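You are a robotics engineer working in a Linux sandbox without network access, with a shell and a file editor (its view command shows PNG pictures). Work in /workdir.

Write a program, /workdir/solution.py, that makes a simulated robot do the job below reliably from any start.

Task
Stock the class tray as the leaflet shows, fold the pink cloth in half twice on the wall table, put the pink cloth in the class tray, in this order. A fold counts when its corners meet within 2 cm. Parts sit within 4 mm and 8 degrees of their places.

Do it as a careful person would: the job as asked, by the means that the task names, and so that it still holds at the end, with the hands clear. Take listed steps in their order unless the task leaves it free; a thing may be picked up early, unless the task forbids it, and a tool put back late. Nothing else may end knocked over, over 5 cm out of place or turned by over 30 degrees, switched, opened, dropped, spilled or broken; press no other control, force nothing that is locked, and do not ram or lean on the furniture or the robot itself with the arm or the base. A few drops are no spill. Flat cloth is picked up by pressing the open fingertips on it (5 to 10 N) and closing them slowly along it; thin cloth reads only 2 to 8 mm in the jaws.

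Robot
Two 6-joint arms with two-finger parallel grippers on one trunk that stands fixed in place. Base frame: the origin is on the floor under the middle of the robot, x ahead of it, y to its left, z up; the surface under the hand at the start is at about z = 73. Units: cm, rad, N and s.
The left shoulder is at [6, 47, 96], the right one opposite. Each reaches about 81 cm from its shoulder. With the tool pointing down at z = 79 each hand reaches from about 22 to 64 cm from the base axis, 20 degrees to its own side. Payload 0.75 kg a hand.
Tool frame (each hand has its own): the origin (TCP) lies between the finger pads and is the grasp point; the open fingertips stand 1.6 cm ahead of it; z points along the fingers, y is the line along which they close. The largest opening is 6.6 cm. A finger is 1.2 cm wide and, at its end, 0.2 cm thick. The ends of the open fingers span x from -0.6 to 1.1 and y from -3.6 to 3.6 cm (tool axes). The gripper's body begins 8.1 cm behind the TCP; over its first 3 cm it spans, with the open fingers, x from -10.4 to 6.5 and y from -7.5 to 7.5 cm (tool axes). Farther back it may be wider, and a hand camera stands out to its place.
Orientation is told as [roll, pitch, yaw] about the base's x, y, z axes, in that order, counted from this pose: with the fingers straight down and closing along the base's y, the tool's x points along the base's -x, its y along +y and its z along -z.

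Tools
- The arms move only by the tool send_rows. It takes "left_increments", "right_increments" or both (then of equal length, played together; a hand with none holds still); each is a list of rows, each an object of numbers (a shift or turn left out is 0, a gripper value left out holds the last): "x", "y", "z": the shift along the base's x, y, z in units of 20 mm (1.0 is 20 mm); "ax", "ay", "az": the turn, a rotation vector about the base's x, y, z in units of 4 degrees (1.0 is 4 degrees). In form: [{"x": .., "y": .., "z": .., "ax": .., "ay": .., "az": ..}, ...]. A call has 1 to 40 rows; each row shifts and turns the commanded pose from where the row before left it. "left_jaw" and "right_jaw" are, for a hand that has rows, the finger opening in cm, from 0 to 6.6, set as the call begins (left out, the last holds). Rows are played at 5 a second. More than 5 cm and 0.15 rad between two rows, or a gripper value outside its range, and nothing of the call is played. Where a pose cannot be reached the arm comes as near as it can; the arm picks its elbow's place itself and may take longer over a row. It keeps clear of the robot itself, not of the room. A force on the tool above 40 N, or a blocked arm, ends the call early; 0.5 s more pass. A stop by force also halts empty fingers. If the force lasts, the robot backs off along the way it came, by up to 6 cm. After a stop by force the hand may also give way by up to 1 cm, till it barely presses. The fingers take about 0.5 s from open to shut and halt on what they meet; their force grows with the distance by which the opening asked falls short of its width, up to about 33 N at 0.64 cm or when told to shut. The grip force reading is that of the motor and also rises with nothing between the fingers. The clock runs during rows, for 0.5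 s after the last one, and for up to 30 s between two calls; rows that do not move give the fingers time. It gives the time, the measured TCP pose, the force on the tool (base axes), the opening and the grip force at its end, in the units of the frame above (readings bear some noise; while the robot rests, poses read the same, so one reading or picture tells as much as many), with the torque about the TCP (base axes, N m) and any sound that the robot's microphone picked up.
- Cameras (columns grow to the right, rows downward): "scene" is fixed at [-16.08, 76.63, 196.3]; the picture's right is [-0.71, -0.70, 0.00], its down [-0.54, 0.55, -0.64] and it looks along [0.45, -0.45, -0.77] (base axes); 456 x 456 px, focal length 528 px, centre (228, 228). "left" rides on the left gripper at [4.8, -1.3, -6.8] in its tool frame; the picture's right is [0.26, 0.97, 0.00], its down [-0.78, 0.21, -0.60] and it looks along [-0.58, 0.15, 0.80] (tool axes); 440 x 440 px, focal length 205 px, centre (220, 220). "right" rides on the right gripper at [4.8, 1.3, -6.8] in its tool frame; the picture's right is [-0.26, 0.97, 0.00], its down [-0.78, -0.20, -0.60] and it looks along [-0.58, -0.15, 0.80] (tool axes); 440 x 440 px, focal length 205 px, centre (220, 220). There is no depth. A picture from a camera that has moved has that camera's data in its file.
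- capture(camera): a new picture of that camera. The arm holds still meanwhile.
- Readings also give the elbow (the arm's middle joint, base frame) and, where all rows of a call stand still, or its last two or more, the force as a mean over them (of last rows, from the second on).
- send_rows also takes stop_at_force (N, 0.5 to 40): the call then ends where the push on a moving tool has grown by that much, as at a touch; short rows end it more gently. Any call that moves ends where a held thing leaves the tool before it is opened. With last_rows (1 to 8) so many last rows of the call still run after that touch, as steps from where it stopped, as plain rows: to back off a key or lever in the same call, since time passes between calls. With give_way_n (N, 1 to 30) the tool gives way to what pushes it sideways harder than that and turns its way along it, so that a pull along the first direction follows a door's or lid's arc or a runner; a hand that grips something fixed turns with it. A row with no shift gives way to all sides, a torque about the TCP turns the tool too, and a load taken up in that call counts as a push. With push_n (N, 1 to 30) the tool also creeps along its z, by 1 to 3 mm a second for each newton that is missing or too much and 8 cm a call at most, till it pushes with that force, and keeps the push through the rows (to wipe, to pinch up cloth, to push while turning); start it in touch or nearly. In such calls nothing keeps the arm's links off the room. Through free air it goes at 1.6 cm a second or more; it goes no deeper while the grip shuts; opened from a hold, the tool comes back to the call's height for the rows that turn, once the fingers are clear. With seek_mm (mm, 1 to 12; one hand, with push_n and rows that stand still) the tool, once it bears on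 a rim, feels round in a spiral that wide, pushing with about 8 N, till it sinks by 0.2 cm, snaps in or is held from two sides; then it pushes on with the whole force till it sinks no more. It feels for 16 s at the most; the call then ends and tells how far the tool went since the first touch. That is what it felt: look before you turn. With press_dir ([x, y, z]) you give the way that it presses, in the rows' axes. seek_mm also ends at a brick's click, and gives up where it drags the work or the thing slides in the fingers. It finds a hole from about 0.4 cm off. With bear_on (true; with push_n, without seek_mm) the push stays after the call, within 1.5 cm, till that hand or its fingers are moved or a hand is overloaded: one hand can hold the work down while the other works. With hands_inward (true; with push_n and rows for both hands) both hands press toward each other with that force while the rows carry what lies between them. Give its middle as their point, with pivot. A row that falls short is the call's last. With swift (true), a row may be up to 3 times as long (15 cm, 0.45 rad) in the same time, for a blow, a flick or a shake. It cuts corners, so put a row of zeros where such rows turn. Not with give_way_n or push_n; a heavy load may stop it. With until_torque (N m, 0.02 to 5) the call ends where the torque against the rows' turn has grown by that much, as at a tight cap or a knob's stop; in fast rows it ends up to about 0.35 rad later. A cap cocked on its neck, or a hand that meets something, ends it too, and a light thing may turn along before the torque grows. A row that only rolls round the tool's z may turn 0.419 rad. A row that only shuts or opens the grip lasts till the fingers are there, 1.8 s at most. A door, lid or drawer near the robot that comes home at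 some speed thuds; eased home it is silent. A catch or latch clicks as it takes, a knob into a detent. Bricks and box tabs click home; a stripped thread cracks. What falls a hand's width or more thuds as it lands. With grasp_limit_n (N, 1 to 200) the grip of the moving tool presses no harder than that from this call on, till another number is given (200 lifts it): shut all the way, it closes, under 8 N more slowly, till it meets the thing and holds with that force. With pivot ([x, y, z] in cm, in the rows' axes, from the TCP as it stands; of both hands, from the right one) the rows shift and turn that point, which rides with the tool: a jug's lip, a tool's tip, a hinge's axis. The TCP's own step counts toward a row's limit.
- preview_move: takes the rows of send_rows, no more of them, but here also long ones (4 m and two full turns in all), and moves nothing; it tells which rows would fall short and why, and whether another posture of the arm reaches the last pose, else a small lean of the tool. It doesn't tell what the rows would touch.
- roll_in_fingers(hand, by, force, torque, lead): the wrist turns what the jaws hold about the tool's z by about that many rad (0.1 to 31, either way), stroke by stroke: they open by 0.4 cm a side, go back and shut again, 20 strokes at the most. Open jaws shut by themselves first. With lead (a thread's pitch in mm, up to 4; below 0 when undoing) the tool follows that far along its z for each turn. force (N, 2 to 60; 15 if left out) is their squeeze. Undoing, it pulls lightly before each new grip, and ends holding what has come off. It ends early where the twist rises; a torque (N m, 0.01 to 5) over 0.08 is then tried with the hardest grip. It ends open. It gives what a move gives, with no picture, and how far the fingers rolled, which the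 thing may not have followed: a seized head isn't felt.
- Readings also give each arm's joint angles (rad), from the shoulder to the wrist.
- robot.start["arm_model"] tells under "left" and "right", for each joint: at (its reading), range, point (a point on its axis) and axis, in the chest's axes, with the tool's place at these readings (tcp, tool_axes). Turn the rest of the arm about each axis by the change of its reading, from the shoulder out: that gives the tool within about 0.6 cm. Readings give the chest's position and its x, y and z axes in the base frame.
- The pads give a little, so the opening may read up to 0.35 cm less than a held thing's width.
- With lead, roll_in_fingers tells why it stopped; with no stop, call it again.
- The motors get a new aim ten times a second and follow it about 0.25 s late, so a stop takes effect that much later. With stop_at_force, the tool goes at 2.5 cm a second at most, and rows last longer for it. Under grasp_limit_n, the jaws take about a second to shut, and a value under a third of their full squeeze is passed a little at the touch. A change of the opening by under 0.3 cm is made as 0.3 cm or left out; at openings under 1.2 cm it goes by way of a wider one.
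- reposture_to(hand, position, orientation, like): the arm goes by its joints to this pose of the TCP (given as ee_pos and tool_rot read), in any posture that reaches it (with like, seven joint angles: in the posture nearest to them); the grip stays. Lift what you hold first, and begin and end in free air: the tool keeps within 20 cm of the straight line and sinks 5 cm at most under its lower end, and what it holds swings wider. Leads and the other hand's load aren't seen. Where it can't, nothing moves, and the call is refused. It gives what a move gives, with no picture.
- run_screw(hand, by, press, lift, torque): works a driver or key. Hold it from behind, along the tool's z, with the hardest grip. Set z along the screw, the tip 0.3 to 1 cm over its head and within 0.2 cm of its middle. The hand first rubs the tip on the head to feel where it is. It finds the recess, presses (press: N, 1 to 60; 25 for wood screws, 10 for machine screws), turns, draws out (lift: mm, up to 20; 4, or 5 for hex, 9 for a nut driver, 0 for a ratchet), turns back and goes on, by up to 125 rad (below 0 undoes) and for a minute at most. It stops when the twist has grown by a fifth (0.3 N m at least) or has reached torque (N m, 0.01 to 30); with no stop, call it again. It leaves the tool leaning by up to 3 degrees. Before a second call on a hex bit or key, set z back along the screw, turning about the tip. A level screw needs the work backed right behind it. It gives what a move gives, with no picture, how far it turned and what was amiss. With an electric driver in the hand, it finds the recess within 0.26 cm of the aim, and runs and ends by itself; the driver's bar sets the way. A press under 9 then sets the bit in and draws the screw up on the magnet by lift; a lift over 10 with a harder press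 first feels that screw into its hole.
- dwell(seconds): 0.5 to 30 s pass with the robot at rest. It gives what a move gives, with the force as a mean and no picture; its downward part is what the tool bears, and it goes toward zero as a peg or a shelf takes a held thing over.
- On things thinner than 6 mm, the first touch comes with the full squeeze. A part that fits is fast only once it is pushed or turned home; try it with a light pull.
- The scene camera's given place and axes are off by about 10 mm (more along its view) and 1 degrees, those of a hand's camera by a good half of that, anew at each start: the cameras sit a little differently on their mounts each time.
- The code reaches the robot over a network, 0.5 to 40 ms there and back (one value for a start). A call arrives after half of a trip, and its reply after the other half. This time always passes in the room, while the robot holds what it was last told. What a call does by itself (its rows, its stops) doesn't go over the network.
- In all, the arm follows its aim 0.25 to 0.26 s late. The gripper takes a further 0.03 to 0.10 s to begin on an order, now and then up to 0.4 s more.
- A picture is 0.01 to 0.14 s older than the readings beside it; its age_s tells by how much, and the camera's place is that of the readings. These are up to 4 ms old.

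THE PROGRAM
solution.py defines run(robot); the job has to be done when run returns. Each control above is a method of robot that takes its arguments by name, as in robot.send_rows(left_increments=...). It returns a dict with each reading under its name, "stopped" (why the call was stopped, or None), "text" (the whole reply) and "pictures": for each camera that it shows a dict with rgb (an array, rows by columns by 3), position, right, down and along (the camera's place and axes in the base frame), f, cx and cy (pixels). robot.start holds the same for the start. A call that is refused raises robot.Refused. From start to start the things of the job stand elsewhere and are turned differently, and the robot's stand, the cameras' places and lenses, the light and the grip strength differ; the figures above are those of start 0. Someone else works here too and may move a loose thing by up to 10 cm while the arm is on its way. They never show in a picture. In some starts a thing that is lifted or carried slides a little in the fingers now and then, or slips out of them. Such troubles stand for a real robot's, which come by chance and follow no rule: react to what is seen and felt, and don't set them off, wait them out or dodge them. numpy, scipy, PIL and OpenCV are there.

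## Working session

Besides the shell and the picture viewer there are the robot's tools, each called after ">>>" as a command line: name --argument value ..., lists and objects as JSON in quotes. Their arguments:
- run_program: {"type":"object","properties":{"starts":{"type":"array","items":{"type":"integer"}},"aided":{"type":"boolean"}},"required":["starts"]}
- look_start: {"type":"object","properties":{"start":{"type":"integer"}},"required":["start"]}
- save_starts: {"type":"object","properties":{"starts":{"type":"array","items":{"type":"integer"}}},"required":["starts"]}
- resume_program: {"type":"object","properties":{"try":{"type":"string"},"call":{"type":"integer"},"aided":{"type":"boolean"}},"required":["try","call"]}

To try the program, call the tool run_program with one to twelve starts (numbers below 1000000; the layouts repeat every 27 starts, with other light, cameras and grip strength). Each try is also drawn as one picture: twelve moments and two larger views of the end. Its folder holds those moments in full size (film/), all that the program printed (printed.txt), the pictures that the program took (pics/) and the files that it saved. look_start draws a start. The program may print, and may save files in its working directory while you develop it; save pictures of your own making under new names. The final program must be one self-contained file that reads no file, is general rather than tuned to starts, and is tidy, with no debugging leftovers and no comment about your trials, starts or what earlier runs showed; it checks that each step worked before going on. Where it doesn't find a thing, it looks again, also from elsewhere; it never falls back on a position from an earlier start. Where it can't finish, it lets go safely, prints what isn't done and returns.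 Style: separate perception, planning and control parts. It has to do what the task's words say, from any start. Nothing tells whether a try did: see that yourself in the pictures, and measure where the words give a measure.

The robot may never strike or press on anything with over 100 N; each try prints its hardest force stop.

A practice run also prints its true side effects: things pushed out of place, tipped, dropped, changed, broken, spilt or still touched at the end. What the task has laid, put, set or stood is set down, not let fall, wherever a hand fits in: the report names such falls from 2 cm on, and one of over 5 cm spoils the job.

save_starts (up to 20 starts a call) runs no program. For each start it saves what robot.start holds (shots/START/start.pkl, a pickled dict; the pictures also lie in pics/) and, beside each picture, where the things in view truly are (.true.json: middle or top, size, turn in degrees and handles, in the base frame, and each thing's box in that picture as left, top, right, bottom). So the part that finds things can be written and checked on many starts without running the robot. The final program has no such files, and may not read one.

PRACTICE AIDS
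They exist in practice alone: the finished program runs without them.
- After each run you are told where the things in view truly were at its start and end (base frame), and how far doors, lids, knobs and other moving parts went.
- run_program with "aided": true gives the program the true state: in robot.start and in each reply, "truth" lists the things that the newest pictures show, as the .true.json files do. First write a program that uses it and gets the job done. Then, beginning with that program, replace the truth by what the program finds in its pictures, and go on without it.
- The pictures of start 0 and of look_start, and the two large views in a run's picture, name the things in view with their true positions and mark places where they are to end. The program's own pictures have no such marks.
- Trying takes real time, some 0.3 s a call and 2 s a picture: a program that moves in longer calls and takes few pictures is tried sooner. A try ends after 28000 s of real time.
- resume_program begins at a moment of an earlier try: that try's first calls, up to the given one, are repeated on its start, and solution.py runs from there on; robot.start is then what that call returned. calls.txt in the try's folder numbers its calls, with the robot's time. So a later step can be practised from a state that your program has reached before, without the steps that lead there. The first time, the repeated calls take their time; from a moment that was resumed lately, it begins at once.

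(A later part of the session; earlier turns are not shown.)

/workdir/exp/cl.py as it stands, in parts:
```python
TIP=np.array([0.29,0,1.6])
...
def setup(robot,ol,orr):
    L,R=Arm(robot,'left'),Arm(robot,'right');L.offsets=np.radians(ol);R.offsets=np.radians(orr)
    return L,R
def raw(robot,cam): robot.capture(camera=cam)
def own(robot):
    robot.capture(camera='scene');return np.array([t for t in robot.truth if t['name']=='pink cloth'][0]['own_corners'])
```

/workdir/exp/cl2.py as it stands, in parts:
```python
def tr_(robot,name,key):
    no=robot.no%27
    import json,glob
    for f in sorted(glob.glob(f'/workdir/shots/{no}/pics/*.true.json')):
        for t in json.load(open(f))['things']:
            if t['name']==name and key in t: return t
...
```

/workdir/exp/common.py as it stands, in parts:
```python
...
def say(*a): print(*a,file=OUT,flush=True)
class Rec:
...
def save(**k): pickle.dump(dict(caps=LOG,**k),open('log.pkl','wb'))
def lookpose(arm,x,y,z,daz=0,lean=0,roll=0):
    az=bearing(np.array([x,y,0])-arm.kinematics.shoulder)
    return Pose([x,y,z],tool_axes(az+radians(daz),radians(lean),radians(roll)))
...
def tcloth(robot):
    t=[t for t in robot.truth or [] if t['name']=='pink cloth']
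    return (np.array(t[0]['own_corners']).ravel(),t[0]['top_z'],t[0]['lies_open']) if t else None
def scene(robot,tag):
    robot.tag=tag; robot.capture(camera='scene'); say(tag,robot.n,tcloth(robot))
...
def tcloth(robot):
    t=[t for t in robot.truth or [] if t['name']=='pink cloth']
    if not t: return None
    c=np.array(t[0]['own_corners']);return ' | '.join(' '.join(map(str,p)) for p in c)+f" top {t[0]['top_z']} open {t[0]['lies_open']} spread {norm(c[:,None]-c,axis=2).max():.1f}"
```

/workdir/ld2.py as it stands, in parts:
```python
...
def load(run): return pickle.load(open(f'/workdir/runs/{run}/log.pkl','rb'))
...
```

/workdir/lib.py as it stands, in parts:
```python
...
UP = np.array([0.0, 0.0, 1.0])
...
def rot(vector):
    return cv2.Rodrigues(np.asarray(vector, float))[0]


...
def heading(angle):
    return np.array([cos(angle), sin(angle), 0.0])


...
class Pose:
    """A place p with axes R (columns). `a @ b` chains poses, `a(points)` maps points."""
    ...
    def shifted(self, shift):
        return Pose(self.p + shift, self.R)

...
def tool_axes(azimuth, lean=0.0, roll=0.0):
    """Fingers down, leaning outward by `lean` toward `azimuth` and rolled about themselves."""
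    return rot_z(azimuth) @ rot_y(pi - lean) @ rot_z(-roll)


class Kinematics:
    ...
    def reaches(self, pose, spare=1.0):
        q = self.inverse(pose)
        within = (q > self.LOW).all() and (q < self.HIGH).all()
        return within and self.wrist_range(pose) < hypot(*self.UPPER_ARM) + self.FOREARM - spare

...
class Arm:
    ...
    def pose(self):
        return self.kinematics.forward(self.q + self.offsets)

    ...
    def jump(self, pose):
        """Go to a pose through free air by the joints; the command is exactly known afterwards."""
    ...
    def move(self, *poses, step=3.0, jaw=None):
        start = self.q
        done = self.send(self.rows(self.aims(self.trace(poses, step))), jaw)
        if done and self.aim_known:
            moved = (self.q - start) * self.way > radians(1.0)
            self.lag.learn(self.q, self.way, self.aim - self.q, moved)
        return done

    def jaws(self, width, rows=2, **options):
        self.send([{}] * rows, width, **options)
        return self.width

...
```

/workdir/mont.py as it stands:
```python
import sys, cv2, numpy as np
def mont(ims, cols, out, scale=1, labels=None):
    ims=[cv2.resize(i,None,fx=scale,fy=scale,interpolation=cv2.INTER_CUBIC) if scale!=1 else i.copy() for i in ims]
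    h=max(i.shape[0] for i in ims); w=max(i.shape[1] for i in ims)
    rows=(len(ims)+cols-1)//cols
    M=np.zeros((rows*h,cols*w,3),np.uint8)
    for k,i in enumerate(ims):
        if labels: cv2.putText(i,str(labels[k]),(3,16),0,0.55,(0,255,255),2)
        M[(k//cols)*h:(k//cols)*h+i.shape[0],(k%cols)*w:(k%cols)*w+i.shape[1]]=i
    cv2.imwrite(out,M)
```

```bash
cd /workdir && cat src/c_cloth.py trayfit.py mp.py ml.py build.py; ls runs | tr '\n' ' '; cat runs/014_start0/out.txt
```

```text
# ======================================================================================
# Perception: the cloth, and the arms' joint offsets from its edges
# ======================================================================================

CLOTH_Z = TABLE_Z + 0.12


def cloth_mask(view, least=1500):
    red, blue = chroma(view.rgb)
    pink = (red > 0.28) & (red < 1.15) & (blue > 0.02) & (blue < red * 0.85) & (view.rgb[..., 0] > 55)
    mask = cv2.morphologyEx(pink.astype(np.uint8), cv2.MORPH_OPEN, np.ones((3, 3)))
    _, labels, stats, _ = cv2.connectedComponentsWithStats(mask)
    return (mask & (stats[:, cv2.CC_STAT_AREA] >= least)[labels]).astype(np.uint8)


def cloth_outline(view):
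    """Pixels on the cloth's outline, with the outward normals."""
    pixels, normals = [np.zeros((0, 2))], [np.zeros((0, 2))]
    for contour in cv2.findContours(cloth_mask(view), cv2.RETR_EXTERNAL, cv2.CHAIN_APPROX_NONE)[0]:
        line = contour[:, 0].astype(float)
        along = unit(np.roll(line, -5, 0) - np.roll(line, 5, 0))
        pixels.append(line[::4])
        normals.append((along[:, ::-1] * [-1, 1])[::4])
    pixels, normals = np.vstack(pixels), np.vstack(normals)
    seen = view.sees(pixels) & view.sees(pixels + 4 * normals)
    pixels, normals = pixels[seen], normals[seen]
    if not len(pixels):
        return pixels, normals
    profiles = view.profiles(pixels, normals, 3)
    offsets, strength = peaks(rises(profiles[..., 1] - profiles[..., 0]))
    clean = (strength > 5) & (profiles[:, -1].mean(1) > 0.4 * profiles[:, 0].mean(1))
    return (pixels + normals * offsets[:, None])[clean], normals[clean]


def table_gains(views):
    """Colour gains that make the table top round the cloth neutral."""
    colours = []
    for view in views:
        pixels, normals = cloth_outline(view)
        colours.append(view.sample(pixels + 5 * normals))
    colours = np.vstack(colours)
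    return 1 / np.median(colours / colours.mean(1, keepdims=True), 0)


def find_offsets(camera, views):
    """The joint offsets that make the open cloth's four edges agree in all views, and its corners."""
    outlines = [cloth_outline(view) for view in views]
    points = [view.on_level(pixels, CLOTH_Z) for view, (pixels, _) in zip(views, outlines)]
    tangents = [unit(view.on_level(pixels + normals[:, ::-1] * [-1, 1], CLOTH_Z) - p)
                for view, (pixels, normals), p in zip(views, outlines, points)]
    facing = np.concatenate([np.arctan2(t[:, 0], -t[:, 1]) for t in tangents])
    if len(facing) < 200:
        raise Trouble("the cloth is not in sight")
    yaw = np.angle(np.exp(4j * facing).sum()) / 4
    sides = np.round((facing - yaw) / (pi / 2)).astype(int) % 4
    usable = np.cos(4 * (facing - yaw)) > 0.3
    if min(np.bincount(sides[usable], minlength=4)) < 10:
        raise Trouble("an edge of the cloth is not in sight")
    points = np.vstack(points)
    middle = np.median(points, 0)
    ranges = np.concatenate([norm(v.on_level(o[0], CLOTH_Z) - v.camera.p, axis=1) for v, o in zip(views, outlines)])
    angles = yaw + np.arange(4) * pi / 2
    spans = [np.median((points[usable & (sides == k)] - middle) @ heading(angles[k])) for k in range(4)]

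    def misses(x):
        for view in views:
            camera.place(view, x[:6])
        flat = np.vstack([view.on_level(pixels, CLOTH_Z) for view, (pixels, _) in zip(views, outlines)]) - middle
        across = flat[:, 0] * np.cos(x[6:10])[sides] + flat[:, 1] * np.sin(x[6:10])[sides] - x[10:][sides]
        return (across * views[0].f / ranges)[usable]

    x = np.r_[np.zeros(6), angles, spans]
    stiffness = np.r_[200, 60, 60, 60, 60, 20, np.full(4, 1.0), np.full(4, 0.01)]
    start = x.copy()
    for scale in (12, 6, 3, 1.5, 0.8, 0.8):
        now = misses(x)
        slopes = np.stack([(misses(x + 1e-4 * e) - now) / 1e-4 for e in np.eye(14)], 1)
        x += robust_step(slopes, -now, np.ones(len(now)), scale, stiffness, start - x)
    spread = np.median(abs(misses(x)))
    lines = np.c_[np.cos(x[6:10]), np.sin(x[6:10])]
    corners = [np.r_[np.linalg.solve(lines[[k - 1, k]], x[10:][[k - 1, k]]), 0] + middle for k in range(4)]
    return x[:6], np.array(corners), spread


def waist_offsets(shoulders, corners):
    """The turn of each arm about its waist that makes both see the cloth in the same place."""
    swing = [np.cross(UP, c - shoulder)[:, :2].ravel() for shoulder, c in zip(shoulders, corners)]
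    apart = (corners[1] - corners[0])[:, :2].ravel()
    return np.linalg.lstsq(np.c_[swing[0], -swing[1]], apart, rcond=None)[0]


def edge_points(views):
    """Points on the cloth's outline on the table, with their outward directions."""
    points, facing = [], []
    for view in views:
        pixels, normals = cloth_outline(view)
        flat = view.on_level(pixels, CLOTH_Z)
        along = unit(view.on_level(pixels + normals[:, ::-1] * [-1, 1], CLOTH_Z) - flat)
        points.append(flat)
        facing.append(np.cross(UP, along))
    return np.vstack(points), np.vstack(facing)


def find_cloth(views, yaw):
    """The corners of the cloth as it lies, anticlockwise from the near right one of a cloth turned by `yaw`."""
    points, facing = edge_points(views)
    if len(points) < 30:
        return None
    angles = np.arctan2(facing[:, 1], facing[:, 0])
    yaw += np.angle(np.exp(4j * (angles - yaw)).sum()) / 4
    middle = np.median(points, 0)
    lines = []
    for k in (2, 3, 0, 1):
        normal = heading(yaw + k * pi / 2)
        along = np.cross(UP, normal)
        side = points[facing @ normal > 0.87] - middle
        if len(side) < 6:
            return None
        level = np.median(side @ normal)
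        shift, slope = robust_step(np.c_[np.ones(len(side)), side @ along], side @ normal - level,
                                   np.ones(len(side)), 0.15, [0.01, 3.0], np.zeros(2))
        lines.append(np.r_[(normal - slope * along)[:2], level + shift])
    lines = np.array(lines)
    return np.array([middle + np.r_[np.linalg.solve(lines[[k, (k + 1) % 4], :2], lines[[k, (k + 1) % 4], 2]), 0]
                     for k in range(4)])


from ld import *
from scipy.spatial.transform import Rotation as Rot
from scipy.ndimage import map_coordinates
from scipy.optimize import least_squares
G0=dict(hw=2.3,hd=2.3,d0=5.5,d1=6.0,pu=13.5,pv=8.2,pv2=-8.2,pr=0.45,ph=6.7,ru=13.5,rv=2.1,rv2=-2.1,ro=1.85,ri=1.45,rh=1.8,su=8.5,s1=6.9,s2=2.3,s3=-2.3,s4=-6.9,so=1.35,si=0.95,sh=2.8)
def height(g,u,v):
    h=np.where((abs(u)<17.5)&(abs(v)<11.5),0.5,0.)
    h=np.where((h>0)&((abs(u)>17)|(abs(v)>11)),g['hw'],h)
    h=np.where((h>0)&(u>g['d0'])&(u<g['d1']),g['hd'],h)
    for k in('rv','rv2'):
        r=np.hypot(u-g['ru'],v-g[k]); h=np.where((r<g['ro'])&(r>g['ri']),g['rh'],h)
    for k in('s1','s2','s3','s4'):
        r=np.hypot(u-g['su'],v-g[k]); h=np.where((r<g['so'])&(r>g['si']),g['sh'],h)
    for k in('pv','pv2'):
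        r=np.hypot(u-g['pu'],v-g[k]); h=np.where(r<g['pr'],g['ph'],h)
    return h
def edges(g,c):
    "P,T,S(high side),N(face normal),chan"
    out=[]
    def add(P,T,S,N,ch,mode):
        n=len(P); b=lambda a:np.broadcast_to(np.array(a,float),(n,3))
        out.append((P,b(T),b(S),b(N),np.full(n,ch),np.full(n,mode)))
    def wall(a,b,N,top,bot,outer,n):
        a=np.array(a,float);b=np.array(b,float);t=(np.arange(n)+.5)/n
        xy=a+(b-a)*t[:,None]; T=np.r_[(b-a)/np.linalg.norm(b-a),0]; N=np.array([*N,0.])
        add(np.c_[xy,np.full(n,top)],T,-N,N,0,1)
        if outer:
            add(np.c_[xy,np.full(n,top)],T,-N,N,1,-1); add(np.c_[xy,np.full(n,bot)],T,-N*0+[0,0,1],N,1,1)
        else: add(np.c_[xy,np.full(n,bot)],T,N,N,0,1)
    for s in(1,-1):
        wall((-17.5,11.5*s),(17.5,11.5*s),(0,s),g['hw'],0,1,36); wall((17.5*s,-11.5),(17.5*s,11.5),(s,0),g['hw'],0,1,24)
        wall((-17,11*s),(17,11*s),(0,-s),g['hw'],.5,0,36); wall((17*s,-11),(17*s,11),(-s,0),g['hw'],.5,0,24)
    wall((g['d0'],-11),(g['d0'],11),(-1,0),g['hd'],.5,0,24); wall((g['d1'],-11),(g['d1'],11),(1,0),g['hd'],.5,0,24)
    a=np.arange(24)*np.pi/12; E=np.c_[np.cos(a),np.sin(a),0*a]; T=np.c_[-np.sin(a),np.cos(a),0*a]
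    for u,v,ro,ri,h in[(g['ru'],g[k],g['ro'],g['ri'],g['rh']) for k in('rv','rv2')]+[(g['su'],g[k],g['so'],g['si'],g['sh']) for k in('s1','s2','s3','s4')]:
        add([u,v,h]+ro*E,T,-E,E,0,1); add([u,v,h]+ri*E,T,E,-E,0,1)
        if ro>1.6: add([u,v,.5]+ro*E,T,E,E,0,1); add([u,v,.5]+ri*E,T,-E,-E,0,1)
    for k in('pv','pv2'):
        o=np.array([g['pu'],g[k],0]); d=(c-o)*[1,1,0]; D=np.linalg.norm(d); d/=D; s=np.array([-d[1],d[0],0]); z=np.linspace(1,6.3,12)[:,None]*[0,0,1]
        for q in(1,-1):
            e=d*g['pr']/D+q*s*np.sqrt(1-(g['pr']/D)**2)
            add(o+g['pr']*e+z,[0,0,1],-e,d,2,0)
        for q in(-.3,0,.3):
            e=-d*np.cos(q)+s*np.sin(q); add((o+g['pr']*e*0.9+[0,0,g['ph']])[None],np.cross([0,0,1],e),-e,d,2,0)
            add((o-g['pr']*e+[0,0,.5])[None],np.cross([0,0,1],e),e,d,2,0)
    return [np.concatenate(x) for x in zip(*out)]
def visible(g,P,N,mode,c):
    d=c-P; L=np.linalg.norm(d,axis=1); d/=L[:,None]
    f=(d*N).sum(1); ok=np.where(mode==1,f>0.12,np.where(mode==-1,f<-0.02,True))
    s=np.arange(0.25,12,0.15)
    Q=P[:,None]+d[:,None]*s[None,:,None]
    return ok&~(height(g,Q[...,0],Q[...,1])>Q[...,2]+0.02).any(1)
def chans(rgb):
    f=cv2.GaussianBlur(rgb.astype(np.float32),(0,0),0.7)
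    lum=f.mean(2); b=(f[...,2]-f[...,0])
    nb=b/(cv2.GaussianBlur(lum,(0,0),3)+20)
    return np.stack([lum/(cv2.GaussianBlur(lum,(0,0),3)+10),nb,-nb]),lum,b/(lum+10)
def proj(P,R,c,f=205.2):
    q=(P-c)@R; return q[:,:2]/np.maximum(q[:,2:],1e-3)*f+219.5,q[:,2]
def measure(g,ch,bad,R,c,rng):
    P,T,S,N,k,mode=edges(g,c); uv,z=proj(P,R,c)
    ok=visible(g,P,N,mode,c)&(z>2)&(uv>3).all(1)&(uv<436).all(1)
    ok[ok]&=~bad[uv[ok,1].astype(int),uv[ok,0].astype(int)]
    i=np.flatnonzero(ok); uv=uv[i]
    t=proj(P[i]+.01*T[i],R,c)[0]-uv; t/=np.linalg.norm(t,axis=1)[:,None]; n=np.c_[-t[:,1],t[:,0]]
    n*=np.sign(((proj(P[i]+.01*S[i],R,c)[0]-uv)*n).sum(1))[:,None]
    s=np.arange(-rng-1,rng+1.01,.5); prof=0
    for o in(-1,0,1):
        X=uv[:,None]+n[:,None]*s[None,:,None]+o*t[:,None]
        prof=prof+map_coordinates(ch,[np.repeat(k[i][:,None],len(s),1),X[...,1],X[...,0]],order=1,mode='nearest')/3
    gr=prof[:,2:]-prof[:,:-2]; s=s[1:-1]
    j=np.argmax((gr*np.exp(-.5*(s/rng)**2))[:,1:-1],1)+1; r=np.arange(len(j)); a,b,cc=gr[r,j-1],gr[r,j],gr[r,j+1]
    off=s[j]+.5*np.clip(.5*(a-cc)/np.minimum(a-2*b+cc,-1e-6),-1,1)
    w=np.clip((b-.02)/.08,0,1)
    return i,uv+n*off[:,None],n,w
def fit(g,pic,R,c,ranges=(25,18,12,8,6,4,3,2,2)):
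    ch,lum,b=chans(pic['rgb'])
    bad=cv2.dilate(cv2.morphologyEx(((lum<45)&(b<.3)).astype(np.uint8),cv2.MORPH_OPEN,np.ones((7,7))),np.ones((9,9)))>0
    R0,c0=R,c
    for rng in ranges:
        i,m,n,w=measure(g,ch,bad,R,c,rng); E=edges(g,c); P=E[0][i]
        if rng>7: w=w*(E[4][i]>0)+.1*w
        def res(x):
            Rx=Rot.from_rotvec(x[:3]).as_matrix()@R
            return np.r_[((proj(P,Rx,c+x[3:])[0]-m)*n).sum(1)*w,Rot.from_matrix(Rx@R0.T).as_rotvec()*5,(c+x[3:]-c0)*.3]
        s=least_squares(res,np.zeros(6),loss='cauchy',f_scale=max(.4,rng/4),x_scale=[.01]*3+[.2]*3)
        R=Rot.from_rotvec(s.x[:3]).as_matrix()@R;c=c+s.x[3:]
    r=res(s.x)[:-6]
    return R,c,(i,m,n,w),(np.mean((abs(r)<.7)&(w>.3)),len(i))
def draw(g,pic,R,c):
    im=cv2.resize(pic['rgb'][...,::-1],None,fx=2,fy=2,interpolation=cv2.INTER_CUBIC)
    P,T,S,N,k,mode=edges(g,c); uv,z=proj(P,R,c); ok=visible(g,P,N,mode,c)&(z>2)
    for u in uv[ok]:
        if abs(u).max()<1000: cv2.circle(im,tuple(np.round((u*2+.5)*4).astype(int).tolist()),5,(0,0,255),-1,cv2.LINE_AA,2)
    return im[::-1,::-1]
def trayT(truth):
    t=[t for t in truth if t['name']=='class tray' and 'centre' in t][0]
    return Rot.from_euler('z',t['yaw']+90,degrees=True).as_matrix(),np.array([*t['centre'][:2],73.])
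def nominal(p,Rt,ct): return Rt.T@np.c_[p['right'],p['down'],p['along']],Rt.T@(p['position']-ct)
if __name__=='__main__':
    C=caps('004_start0')[10:32]; Rt,ct=trayT(C[0]['truth']); ims=[]
    for p in C:
        R,c=nominal(p,Rt,ct); R1,c1,M,q=fit(G0,p,R,c)
        print(np.degrees(Rot.from_matrix(R1@R.T).as_rotvec()),c1-c,q); ims.append(draw(G0,p,R1,c1))
    mont(ims[:4],2,'v/b.png')
import sys,glob,cv2,os
from mont import mont
d=sys.argv[1];lo=int(sys.argv[2]);hi=int(sys.argv[3]);cols=int(sys.argv[4]) if len(sys.argv)>4 else 4;sc=float(sys.argv[5]) if len(sys.argv)>5 else 1
flt=sys.argv[6] if len(sys.argv)>6 else ''
fs=[f for f in sorted(glob.glob(f'runs/{d}/pics/*{flt}*.png'),key=lambda f:int(os.path.basename(f).split('_')[0])) if lo<=int(os.path.basename(f).split('_')[0])<=hi]
mont([cv2.imread(f) for f in fs],cols,'v/m.png',sc,[os.path.basename(f)[:-4] for f in fs]);print(len(fs))
import sys,glob,cv2,os
from mont import mont
# ml.py run last-n cols scale
fs=[]
for d in sorted(glob.glob(f'runs/{sys.argv[1]}*')):
    fs+=[f for f in sorted(glob.glob(f'{d}/pics/*.png'),key=lambda f:int(os.path.basename(f).split('_')[0])) if len(sys.argv)<6 or sys.argv[5] not in f][-int(sys.argv[2]):]
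mont([cv2.imread(f) for f in fs],int(sys.argv[3]),'v/m.png',float(sys.argv[4]),[f.split('/')[1][9:]+':'+os.path.basename(f)[:-4] for f in fs])
import sys,glob
parts=sorted(glob.glob('/workdir/src/[a-w]_*.py'))
txt=''.join(open(p).read() for p in parts)
open('/workdir/lib.py','w').write(txt)
for e in sys.argv[1:]: txt+=open(e).read()
open('/workdir/solution.py','w').write(txt.rstrip()+'\n')

# undefined-name check
import symtable, builtins
_src=open('solution.py').read();_t=symtable.symtable(_src,'solution.py','exec')
_def={s.get_name() for s in _t.get_symbols() if s.is_assigned() or s.is_imported() or s.is_namespace()}|set(dir(builtins))
_used=set()
def _walk(t):
    for s in t.get_symbols():
        if s.is_referenced() and (s.is_global() or t is _t):
            _used.add(s.get_name())
            if s.get_name() not in _def: print('UNDEFINED',s.get_name(),'in',t.get_name())
    for c in t.get_children(): _walk(c)
_walk(_t)
if '-u' in sys.argv or len(sys.argv)==1: print('unused:',sorted(_def-set(dir(builtins))-_used))
003_start0 004_start0 004_start1 004_start3 004_start6 005_start0 005_start1 006_start0 006_start1 006_start2 006_start4 007_start0 007_start1 007_start2 007_start4 008_start0 008_start1 008_start2 008_start4 009_start0 009_start1 009_start2 009_start4 010_start2 011_start2 012_start0 012_start1 012_start2 012_start4 012_start5 012_start7 013_start0 014_start0 014_start2 014_start4 0
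offs [-0.43  0.06 -0.22  1.56  0.63  3.87] [-0.2   0.1  -0.36  0.62  0.84  0.74] corners [ 35.28  19.18  34.89 -13.81  62.58 -13.89  63.16  18.56] 35.4 19.5 73.1 | 35.0 -13.7 73.1 | 62.6 -13.5 73.1 | 63.2 18.7 73.1 top 74.1 open 0.98 spread 43.0
pressed [(array([-0.02,  0.14, -0.05]), 10.0, -0.0), (array([-0.07,  0.06, -0.09]), 10.3, -0.1)]
 level [(0.11, 9.9), (-0.12, 10.5)]
 level [(0.11, 10.3), (0.12, 7.7)]
shut [(array([ 0.1 ,  0.12, -0.04]), 0.22, 13.1), (array([ 0.1 ,  0.06, -0.08]), 0.22, 17.7)]
lift [(0.22, 13.0), (0.22, 18.3)] 39.8 20.3 73.1 | 38.5 -13.7 73.1 | 58.6 -14.1 73.1 | 59.5 19.1 73.1 top 78.0 open 0.75 spread 39.2
laid 54 43.6 12.2 73.1 | 42.6 -20.6 74.9 | 43.2 -20.3 74.6 | 44.1 11.6 73.1 top 77.2 open 0.47 spread 32.9
n 58
```

View /workdir/start0/pics/000_scene.png

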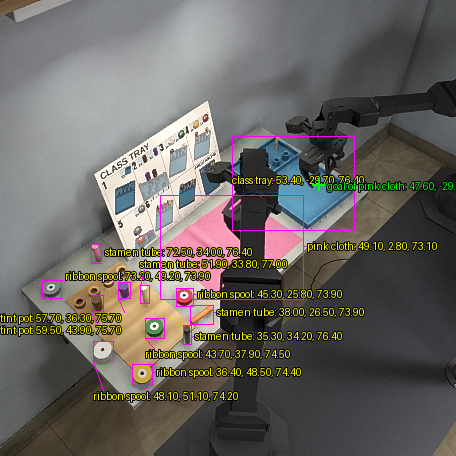

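```bash
cd /workdir && tail -8 runs/014_start0/calls.txt | cut -c1-200; tail -6 runs/014_start4/calls.txt | cut -c1-120; cat runs/014_start4/out.txt | tail -3; cat exp/p3.py; python - <<'E'
import json,glob
for no in range(27):
    r={}
    for f in sorted(glob.glob(f'shots/{no}/pics/*.true.json')):
        for t in json.load(open(f))['things']:
            if t['name'] in('class tray','pink cloth','wall table'): r.setdefault(t['name'],{}).update(t)
    t=r['class tray'];c=r['pink cloth'];w=r.get('wall table',{})
    print(no,t.get('centre',t.get('top')),t['yaw'],'|',c.get('centre',c.get('middle',c.get('top'))),'|',w.get('top',w.get('centre')))
E
```

```text
51 79.7 s send_rows
52 80.7 s send_rows
53 82.2 s send_rows
54 82.2 s capture
55 85.9 s send_rows
56 85.9 s capture
57 89.8 s send_rows
58 89.8 s capture
53 82.0 s send_rows
54 82.0 s capture
55 85.6 s send_rows
56 85.6 s capture
57 89.5 s send_rows
58 89.5 s capture
lift [(0.23, 18.0), (0.2, 11.7)] 39.0 25.3 73.1 | 38.0 -8.6 73.1 | 57.9 -8.8 73.1 | 58.8 24.3 73.1 top 78.4 open 0.75 spread 39.0
laid 54 42.9 11.2 73.1 | 44.1 -21.4 74.5 | 44.8 -21.0 74.2 | 43.4 10.5 73.1 top 76.9 open 0.47 spread 32.7
n 58
def test(a,y,w,dout,h,force,lift=4):
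    robot=a.robot;c=own(robot);e=np.interp(y,[c[1,1],c[0,1]],[c[1,0],c[0,0]]);g=np.array([e+dout-w/2,y,73.1])
    P=holdpose(a,g,a.kinematics.sign*pi/2,heading(0),h/w)
    say('tilt sign',(P([0,w/2,1.6])-P([0,-w/2,1.6])))
    a.move(P.shifted(UP*3),jaw=w);a.move(P.shifted(UP*.5),step=1)
    both([a],3,push_n=force,press_dir=[0,0,-1]);p0=a.pose;f0=a.force[2];raw(robot,a.side)
    both([a],12,0,push_n=force,press_dir=[0,0,-1],grasp_limit_n=6);w1=a.width;f1=a.reply[a.side+'_gripper_force'];both([a],3,0,grasp_limit_n=200)
    p1=a.pose;w2=a.width;raw(robot,a.side)
    glide([a],[a.pose.shifted(UP*lift)],1);a.guess_aim();raw(robot,a.side)
    say(f'w{w} f{force} fz {f0} tilt {degrees(P.R[2,1]):.2f} {degrees(p0.R[2,1]):.2f} {degrees(p1.R[2,1]):.2f} d',p0.p-P.p,p1.p-P.p,'widths',w1,f1,w2,a.width,a.reply[a.side+'_gripper_force'],tcloth(robot))
    a.move(P.shifted(UP*.8+[1,0,0]),step=1);a.jaws(2,3);a.move(P.shifted(UP*.8+[4,0,0]),P.shifted(UP*6+[3,0,0]))
def run(robot):
    robot=Rec(robot)
    L,R=setup(robot,[-0.43,-0.14,0.,1.54,0.5,3.94],[-0.22,0.12,-0.42,0.66,0.89,0.75])
    L.jump(Pose([40,25,90],tool_axes(-1)));R.jump(Pose([40,-20,90],tool_axes(1)))
    test(L,16,4,.7,.25,8);test(L,7,4,.7,.5,8);park(L)
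    test(R,-11,3,.5,.3,10);test(R,-2,5.5,.7,.3,10)
0 [53.4, -29.7, 76.4] -93.0 | [49.1, 2.8, 73.1] | [56.0, 5.0, 73.0]
1 [58.3, -30.8, 76.4] -88.0 | [51.6, 3.7, 73.1] | [56.0, 5.0, 73.0]
2 [57.0, -24.6, 76.4] -87.0 | [48.8, 8.4, 73.1] | [56.0, 10.0, 73.0]
3 [51.9, -31.5, 76.4] -90.0 | [45.5, 3.9, 73.1] | [51.1, 5.0, 73.0]
4 [55.1, -29.8, 76.4] -89.0 | [48.2, 8.0, 73.1] | [56.0, 5.0, 73.0]
5 [58.0, -25.3, 76.4] -87.0 | [46.7, 11.4, 73.1] | None
6 [54.1, -35.1, 76.4] 96.0 | [45.7, 1.5, 73.1] | [51.0, 0.0, 73.0]
7 [54.5, -26.7, 76.4] -91.0 | [42.4, 10.4, 73.1] | [51.1, 10.0, 73.0]
8 [51.4, -34.0, 76.4] -88.0 | [44.7, -2.9, 73.1] | [51.0, 0.0, 73.0]
9 [55.5, -29.2, 76.4] -89.0 | [46.6, 1.2, 73.1] | [56.1, 5.0, 73.0]
10 [57.0, -39.4, 76.4] -90.0 | [50.6, -5.6, 73.1] | None
11 [49.5, -26.5, 76.4] -91.0 | [44.3, 8.7, 73.1] | [51.1, 10.0, 73.0]
12 [48.2, -35.5, 76.4] -86.0 | [43.4, -0.2, 73.1] | [51.0, 0.0, 73.0]
13 [49.8, -35.0, 76.4] -93.0 | [42.9, -2.8, 73.1] | [51.0, 0.0, 73.0]
14 [54.0, -28.9, 76.4] -90.0 | [50.7, 6.5, 73.1] | [56.0, 5.0, 73.0]
15 [54.5, -29.3, 76.4] -89.0 | [49.7, 2.7, 73.1] | None
16 [54.7, -30.2, 76.4] -84.0 | [50.7, 6.5, 73.1] | None
17 [54.4, -28.9, 76.4] -87.0 | [49.0, 1.8, 73.1] | [56.1, 5.0, 73.0]
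18 [52.3, -29.8, 76.4] -91.0 | [48.2, 2.9, 73.1] | [56.1, 5.0, 73.0]
19 [53.6, -26.7, 76.4] -89.0 | [42.0, 11.3, 73.1] | [51.0, 10.0, 73.0]
20 [53.2, -34.8, 76.4] -93.0 | [48.7, -1.6, 73.1] | None
21 [46.9, -35.1, 76.4] -93.0 | [44.2, 4.1, 73.1] | [51.0, 0.0, 73.0]
22 [54.3, -24.3, 76.4] -95.0 | [45.2, 8.9, 73.1] | [51.1, 10.0, 73.0]
23 [55.7, -20.7, 76.4] -91.0 | [51.1, 11.5, 73.1] | [56.1, 15.0, 73.0]
24 [59.7, -28.8, 76.4] -95.0 | [50.7, 6.5, 73.1] | [56.0, 5.0, 73.0]
25 [55.2, -39.7, 76.4] 82.0 | [45.7, -3.5, 73.1] | [51.0, -5.0, 73.0]
26 [59.5, -29.4, 76.4] -95.0 | [46.7, 1.2, 73.1] | [56.1, 5.0, 73.0]
```

```bash
cd /workdir && cat > exp/p4.py <<'E'
OFFS={0:([-0.43,0.06,-0.22,1.56,0.63,3.87],[-0.2,0.1,-0.36,0.62,0.84,0.74]),4:([-1.11,-0.17,0.04,2.5,1.27,-2.04],[0.22,0.33,-0.56,-0.49,1.06,1.47])}
def tilted(head,tilt): return rot(heading(head)*tilt)@tool_axes(head)
def at(p,R,local): return Pose(p-R@np.array(local),R)
def run(robot):
    robot=Rec(robot)
    try: go(robot)
    finally: save()
def go(robot):
    c=own(robot);robot.no=no=0 if c[1,0]<43.4 else 4
    L,R=setup(robot,*OFFS[no])
    tt=tr_(robot,'class tray','top');ty=radians(tt['yaw']+90);ex=heading(ty);ey=np.cross(UP,ex);tc=np.array(tt['top'])*[1,1,0]+UP*73
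    L.jump(lookpose(L,40,14,92,0,10,40));R.jump(at(tc-ex*4+ey*3+UP*12,tilted(ty,radians(45)),[0.29,-3.3,1.6]))
    e=(c[1]+c[2])/2;u=(e-tc)@ex+6.3;say('edge v',(c[1:3]-tc)@ey,'u',u,'dir',R.pose.R[:,2])
    ve=(e-tc)@ey
    T=tilted(ty,radians(45));low=[0.29,-3.3,1.6]
    P=lambda v,z,l=low,T=T:at(tc+ex*u+ey*v+UP*z,T,l)
    R.move(P(ve-1.5,3),jaw=6.6);R.move(P(ve-1.5,.85),step=1);R.look2=raw(robot,'right');say('low',R.pose(low)-tc,R.force)
    R.move(P(10.4,.85),step=.6);raw(robot,'right');say('in',R.pose(low)-tc,R.force,tcloth(robot))
    R.move(P(10.4,2.6),P(ve+2.6,2.7),step=.6);raw(robot,'right');say('up',R.pose(low)-tc,tcloth(robot))
    tip=R.pose(low)
    for w in (4.5,2.5,1.2,0):
        R.move(at(tip,T,[0.29,-w/2,1.6]),jaw=w,step=1)
    R.jaws(0,3);raw(robot,'right');say('shut',R.width,R.reply['right_gripper_force'],tcloth(robot))
    Q=lambda v,z,t:at(tc+ex*u+ey*v+UP*z,tilted(ty,radians(t)),TIP)
    R.move(Q(11,8,35),Q(13.5,14,20),step=1.2);raw(robot,'right');raw(robot,'left');c=own(robot);say('apex',R.width,tcloth(robot),robot.n)
    a=(c[0]+c[3])/2;av=(a-tc)@ey;u=(a-tc)@ex+6.3;say('left end',av,u)
    def R_(v,z):
        for t in range(0,60,3):
            if R.kinematics.reaches(Q(v,z,t),1.5): break
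        return t
    t=R_(av+2,1.5);say('tilt',t)
    R.move(Q(av-11,11,t),Q(av-6,7,t),step=1.2);raw(robot,'left');raw(robot,'right');say(tcloth(robot))
    R.move(Q(av-2.4,2,t),step=1);raw(robot,'left');raw(robot,'right');say('down',tcloth(robot),robot.n)
    tip=R.pose(TIP);T=R.pose.R
    for w in (1.5,3):R.move(at(tip,T,[0.29,-w/2,1.6]),jaw=w,step=1)
    raw(robot,'left');say('open',tcloth(robot))
    R.move(R.pose.shifted(ey*3.5-UP*.3),step=1);R.move(R.pose.shifted(UP*8-ey*1));raw(robot,'left');raw(robot,'right');scene(robot,'done')
E
python build.py exp/common.py exp/cl.py exp/cl2.py exp/p4.py
```

```text
(no output)
```

>>> resume_program --try "014_start0" --call 57 --aided true

```text
start 0: the program ran to its end; ended at 120 s after 34 calls; force stops 0; side effects: none; picture: runs/015_start0/film.png
truly, at the start (base frame, cm): class tray middle [53.4, -29.7, 76.4], turned -93.0 degrees; ribbon spool middle [43.7, 37.9, 74.5], turned 152.0 degrees; ribbon spool middle [48.1, 51.1, 74.2], turned -62.0 degrees; ribbon spool middle [45.3, 25.8, 73.9], turned 90.0 degrees; ribbon spool middle [36.4, 48.5, 74.4], turned -161.0 degrees; ribbon spool middle [73.2, 49.2, 73.9], turned -35.0 degrees; stamen tube middle [35.3, 34.2, 76.4], turned -33.0 degrees; stamen tube middle [38.0, 26.5, 73.9], turned 175.0 degrees; stamen tube middle [51.9, 33.8, 77.0], turned -110.0 degrees; stamen tube middle [72.5, 34.0, 76.4], turned -66.0 degrees; tint pot middle [57.7, 36.3, 75.7], turned -70.0 degrees; tint pot middle [59.5, 43.9, 75.7], turned 123.0 degrees; pink cloth middle [49.1, 2.8, 73.1], its own corners [[35.4, 19.5, 73.1], [35.0, -13.7, 73.1], [62.6, -13.5, 73.1], [63.2, 18.7, 73.1]], 98% lying open; wall table top [56.0, 5.0, 73.0], turned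 -90.0 degrees; class tray top [47.6, -29.4, 73.5], turned -93.0 degrees
truly, at the end (base frame, cm): class tray middle [53.4, -29.3, 76.4], turned -93.0 degrees; ribbon spool middle [43.7, 37.9, 74.5], turned 152.0 degrees; ribbon spool middle [48.1, 51.1, 74.2], turned -62.0 degrees; ribbon spool middle [45.3, 25.8, 73.9], turned 90.0 degrees; ribbon spool middle [36.4, 48.5, 74.4], turned -161.0 degrees; ribbon spool middle [73.2, 49.2, 73.9], turned -35.0 degrees; stamen tube middle [35.3, 34.2, 76.4], turned -33.0 degrees; stamen tube middle [38.0, 26.5, 73.9], turned 175.0 degrees; stamen tube middle [51.9, 33.8, 77.0], turned -110.0 degrees; stamen tube middle [72.5, 34.0, 76.4], turned -66.0 degrees; tint pot middle [57.7, 36.3, 75.7], turned -70.0 degrees; tint pot middle [59.5, 43.9, 75.7], turned 123.0 degrees; pink cloth middle [50.0, 0.7, 73.5], its own corners [[43.3, 7.7, 73.2], [43.8, 10.1, 73.1], [44.1, 9.5, 73.7], [43.9, 7.1, 73.1]], 27% lying open; wall table top [56.0, 5.0, 73.0], turned -90.0 degrees; class tray top [47.6, -29.0, 73.5], turned -93.0 degrees; leaflet middle [72.6, 7.3, 87.7], turned -88.0 degrees
```

```bash
cd /workdir && cat runs/015_start0/out.txt; ls runs/015_start0/pics | grep png | tr '\n' ' '; python ml.py 015 16 4 0.75
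```

```text
edge v [8.53 8.86] u 1.1380343782791602 dir [ 0.03  0.7  -0.71]
low [1.6  7.13 0.87] [-8.2 -3.2  5.2]
in [ 1.77 10.27  0.86] [-8.2 -4.   5.1] 43.6 12.2 73.1 | 42.6 -20.6 75.3 | 43.3 -20.2 74.6 | 44.1 11.6 73.1 top 77.1 open 0.47 spread 32.9
up [ 1.64 10.97  2.24] 43.6 12.2 73.1 | 42.9 -20.6 76.0 | 43.7 -20.4 75.4 | 44.1 11.6 73.1 top 77.8 open 0.46 spread 32.9
shut 0.22 32.6 43.6 12.2 73.1 | 42.9 -20.7 75.9 | 43.8 -19.7 74.1 | 44.1 11.6 73.1 top 77.5 open 0.46 spread 33.0
apex 0.19 43.3 7.7 73.1 | 44.4 -19.4 87.6 | 45.7 -19.3 86.5 | 43.9 7.1 73.1 top 89.7 open 0.38 spread 30.8 20
left end 36.54022305399654 0.37951867124136474
tilt 57
43.3 7.7 73.1 | 43.8 -1.7 79.2 | 45.8 -0.7 77.3 | 43.9 7.1 73.1 top 81.8 open 0.24 spread 11.2
down 43.3 7.8 73.1 | 43.2 2.7 75.6 | 45.0 2.5 73.5 | 43.9 7.1 73.1 top 77.2 open 0.24 spread 5.7 26
open 43.3 7.7 73.2 | 43.8 10.1 73.1 | 44.1 9.5 73.7 | 43.9 7.1 73.1 top 76.4 open 0.27 spread 3.0
done 34 43.3 7.7 73.2 | 43.8 10.1 73.1 | 44.1 9.5 73.7 | 43.9 7.1 73.1 top 76.4 open 0.27 spread 3.0
072_scene.png 078_right.png 080_right.png 082_right.png 089_right.png 092_right.png 093_left.png 094_scene.png 096_left.png 097_right.png 100_left.png 101_right.png 104_left.png 107_left.png 108_right.png 109_scene.png 
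```

View /workdir/v/m.png

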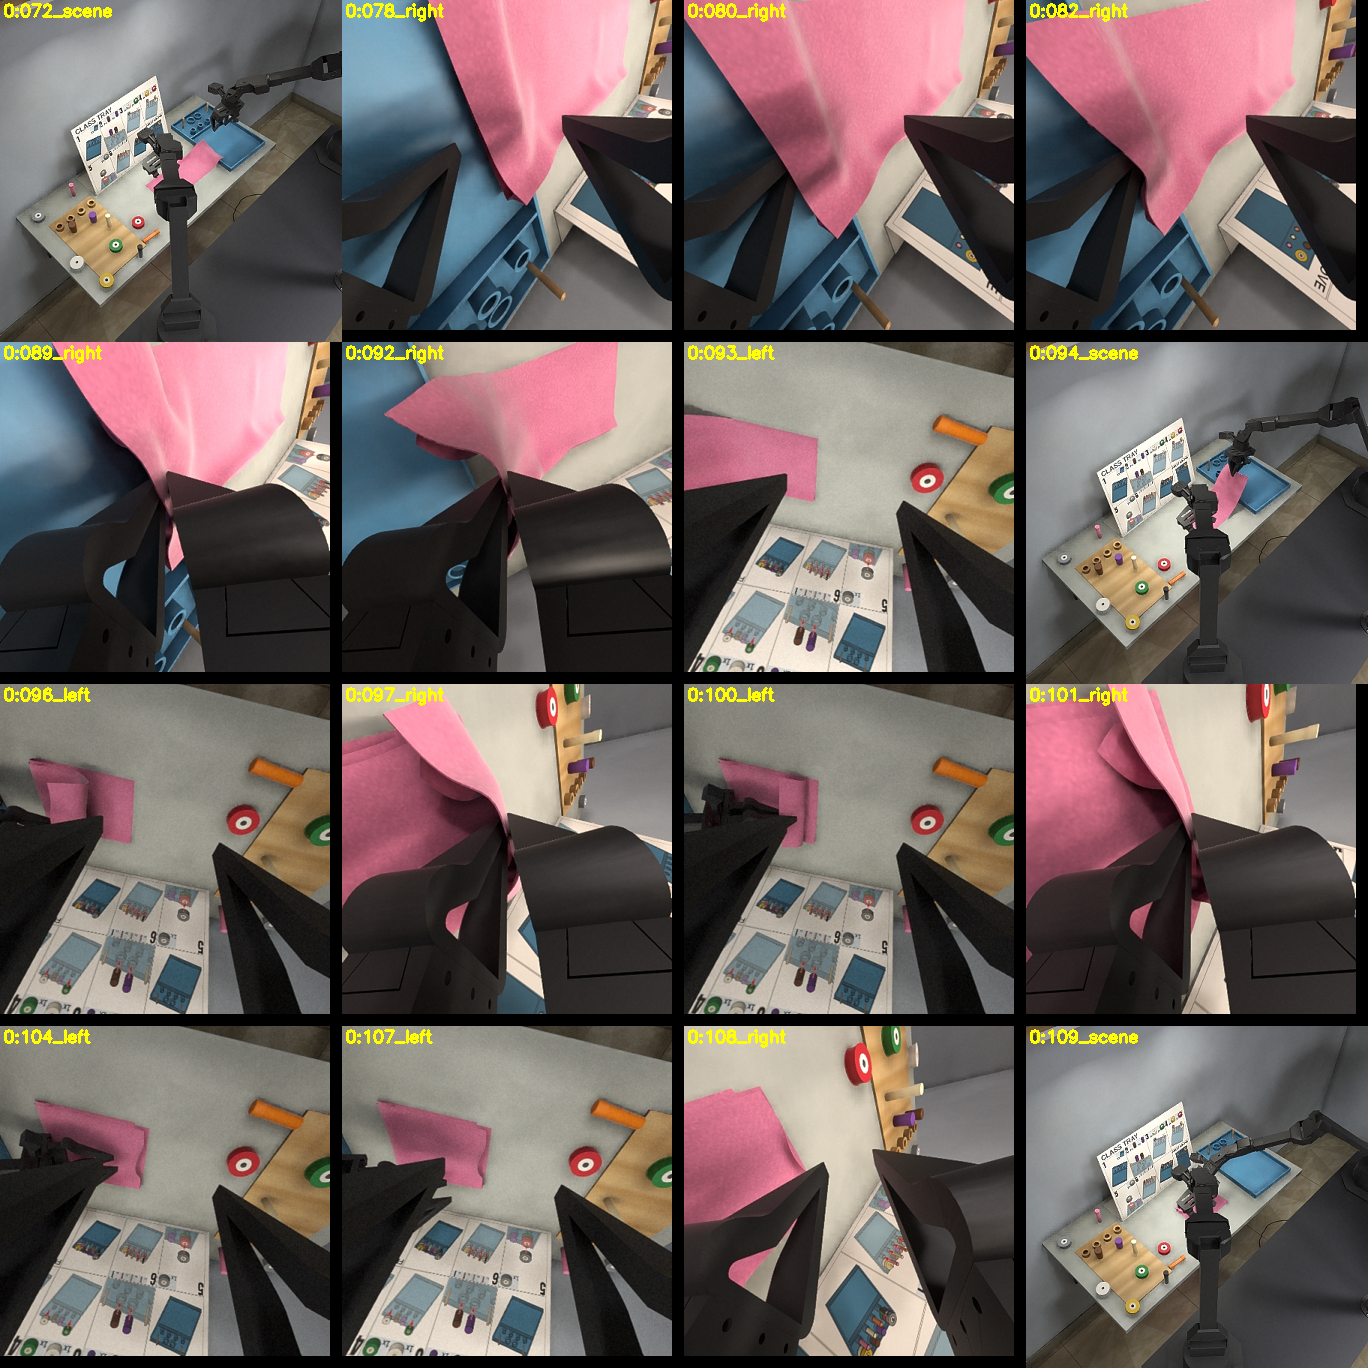

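```bash
cd /workdir && python - <<'E'
s=open('exp/p4.py').read()
s=s.replace("R.move(P(10.4,2.6),P(ve+2.6,2.7),step=.6)","R.move(P(10.2,3),step=.8);R.move(P(ve+2.2,3),step=.6)").replace("P(10.4,.85)","P(10.2,.85)")
s=s.replace("R.move(Q(11,8,35),Q(13.5,14,20),step=1.2)","R.move(Q(9,7,40),Q(7,12,35),step=1.2);R.move(Q(13,13,30),step=1.2)")
s=s.replace("R.move(Q(av-11,11,t),Q(av-6,7,t),step=1.2);raw(robot,'left');raw(robot,'right');say(tcloth(robot))","R.move(Q(av-12,11,t),Q(av-7,6,t),step=1.2)")
s=s.replace("Q(av-2.4,2,t)","Q(av-4.3,2,t)").replace("    raw(robot,'left');say('open',tcloth(robot))\n","")
s=s.replace("raw(robot,'right');say('low'","None;say('low'").replace("raw(robot,'right');say('up'","say('up'").replace("raw(robot,'right');say('shut'","say('shut'")
s=s.replace("raw(robot,'left');raw(robot,'right');scene(robot,'done')","""c=own(robot);say('done',robot.n,tcloth(robot))
    m=c.mean(0);sv=(m-tc)@ey-15.9;u=(m-tc)@ex+6.3;T=tilted(ty,radians(45));say('spine',sv)
    P=lambda v,z:at(tc+ex*u+ey*v+UP*z,T,low)
    R.move(P(sv-1.2,7),jaw=6.6);raw(robot,'right');R.move(P(sv-1.2,.15),step=1);raw(robot,'right');say('low',R.pose(low)-tc,R.force)
    R.move(P(sv+2.2,.1),step=.6);raw(robot,'right');say('in',R.pose(low)-tc,R.force,tcloth(robot))
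    tip=R.pose(low)+UP*.5
    for w in (4.5,2.5,1.2,0):
        R.move(at(tip,T,[0.29,-w/2,1.6]),jaw=w,step=1)
    R.jaws(0,3);raw(robot,'right');say('shut',R.width,R.reply['right_gripper_force'],tcloth(robot))
    R.move(Q(sv+1,5.5,45),step=1.2);u=-5.75;R.move(Q(4,6,45),Q(-6.5,5.5,45),step=1.5);raw(robot,'right');say('over',tcloth(robot))
    R.move(Q(-6.5,2,40),step=1);tip=R.pose(TIP);T=R.pose.R
    for w in (1.5,3):R.move(at(tip,T,[0.29,-w/2,1.6]),jaw=w,step=1)
    R.move(R.pose.shifted(-ey*3.5+UP*2.5),step=1);R.move(lookpose(R,38,-30,92,0,15,-20),jaw=6.6);raw(robot,'right');scene(robot,'end')""")
open('exp/p4.py','w').write(s)
E
python build.py exp/common.py exp/cl.py exp/cl2.py exp/p4.py
```

```text
(no output)
```

>>> resume_program --try "014_start4" --call 57 --aided true

```text
start 4: the program ran to its end; ended at 143 s after 50 calls; force stops 0; side effects: none; picture: runs/016_start4/film.png
truly, at the start (base frame, cm): class tray middle [55.1, -29.8, 76.4], turned -89.0 degrees; ribbon spool middle [72.6, 33.5, 73.9], turned -86.0 degrees; ribbon spool middle [46.5, 51.0, 74.2], turned -174.0 degrees; ribbon spool middle [37.5, 48.3, 74.5], turned 25.0 degrees; ribbon spool middle [55.9, 44.5, 74.5], turned 57.0 degrees; ribbon spool middle [55.8, 30.5, 74.5], turned 140.0 degrees; stamen tube middle [56.1, 36.4, 77.0], turned -92.0 degrees; stamen tube middle [64.4, 52.2, 76.4], turned 81.0 degrees; stamen tube middle [33.4, 34.4, 76.4], turned 56.0 degrees; stamen tube middle [57.7, 52.2, 76.4], turned 152.0 degrees; tint pot middle [73.7, 43.4, 75.1], turned -152.0 degrees; tint pot middle [72.5, 52.7, 75.1], turned -40.0 degrees; pink cloth middle [48.2, 8.0, 73.1], its own corners [[34.5, 24.7, 73.1], [34.1, -8.5, 73.1], [61.8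, -8.3, 73.1], [62.3, 23.9, 73.1]], 98% lying open; wall table top [56.0, 5.0, 73.0], turned -90.0 degrees; class tray top [49.4, -29.9, 73.5], turned -89.0 degrees
truly, at the end (base frame, cm): class tray middle [55.1, -27.3, 76.4], turned -95.0 degrees; ribbon spool middle [72.6, 33.5, 73.9], turned -86.0 degrees; ribbon spool middle [46.5, 51.0, 74.2], turned -174.0 degrees; ribbon spool middle [37.5, 48.3, 74.5], turned 25.0 degrees; ribbon spool middle [55.9, 44.5, 74.5], turned 57.0 degrees; ribbon spool middle [55.8, 30.5, 74.5], turned 140.0 degrees; stamen tube middle [56.1, 36.4, 77.0], turned -92.0 degrees; stamen tube middle [64.4, 52.2, 76.4], turned 81.0 degrees; stamen tube middle [33.4, 34.4, 76.4], turned 56.0 degrees; stamen tube middle [57.7, 52.2, 76.4], turned 152.0 degrees; tint pot middle [73.7, 43.4, 75.1], turned -152.0 degrees; tint pot middle [72.5, 52.7, 75.1], turned -40.0 degrees; pink cloth middle [49.9, -2.2, 73.6], its own corners [[42.6, 6.1, 73.1], [49.4, -0.6, 74.5], [46.8, -12.2, 74.8], [44.4, 7.4, 73.2]], 28% lying open; wall table top [56.0, 5.0, 73.0], turned -90.0 degrees; class tray top [49.3, -26.8, 73.5], turned -95.0 degrees; leaflet middle [72.5, 6.7, 87.7], turned -91.0 degrees
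```

```bash
cd /workdir && cat runs/016_start4/out.txt; python ml.py 016 16 4 0.7 scene
```

```text
edge v [8.59 8.98] u 1.5025898449802337 dir [-0.02  0.7  -0.71]
low [1.59 7.48 1.02] [-3.3 -2.4  2.8]
in [ 1.19 10.2   0.83] [-8.5 -4.1  4.4] 42.9 11.2 73.1 | 44.4 -21.3 74.1 | 44.8 -20.8 74.0 | 43.4 10.5 73.1 top 76.9 open 0.47 spread 32.5
up [ 1.38 11.11  2.97] 42.9 11.2 73.1 | 44.4 -21.3 74.1 | 44.8 -20.8 74.0 | 43.4 10.5 73.1 top 76.9 open 0.47 spread 32.5
shut 0.16 33.3 42.9 11.2 73.1 | 44.4 -21.3 74.1 | 44.8 -20.8 74.0 | 43.4 10.5 73.1 top 76.9 open 0.47 spread 32.5
apex 0.16 42.9 3.9 73.1 | 49.9 -22.7 84.5 | 42.9 -24.8 73.6 | 44.7 5.0 73.2 top 88.0 open 0.41 spread 30.4 19
left end 34.442501804670826 1.3003430682448958
tilt 57
down 42.9 3.9 73.1 | 49.4 -4.4 74.9 | 47.8 -17.2 73.2 | 44.7 5.1 73.2 top 76.3 open 0.3 spread 22.5 23
done 28 42.6 6.1 73.1 | 48.8 -2.4 78.9 | 46.9 -12.3 74.8 | 44.4 7.4 73.2 top 84.0 open 0.28 spread 19.9
spine 13.760501990608061
low [ 3.52 13.06  2.1 ] [-11.8  -6.9  19.7]
in [ 4.06 15.96  2.04] [-11.4  -9.6  20. ] 42.6 6.1 73.1 | 49.4 -0.6 74.5 | 46.8 -12.2 74.8 | 44.4 7.4 73.2 top 76.7 open 0.28 spread 19.8
shut 0.0 25.0 42.6 6.1 73.1 | 49.4 -0.6 74.5 | 46.8 -12.2 74.8 | 44.4 7.4 73.2 top 76.7 open 0.28 spread 19.8
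over 42.6 6.1 73.1 | 49.4 -0.6 74.5 | 46.8 -12.2 74.8 | 44.4 7.4 73.2 top 76.7 open 0.28 spread 19.8
end 50 42.6 6.1 73.1 | 49.4 -0.6 74.5 | 46.8 -12.2 74.8 | 44.4 7.4 73.2 top 76.7 open 0.28 spread 19.8
```

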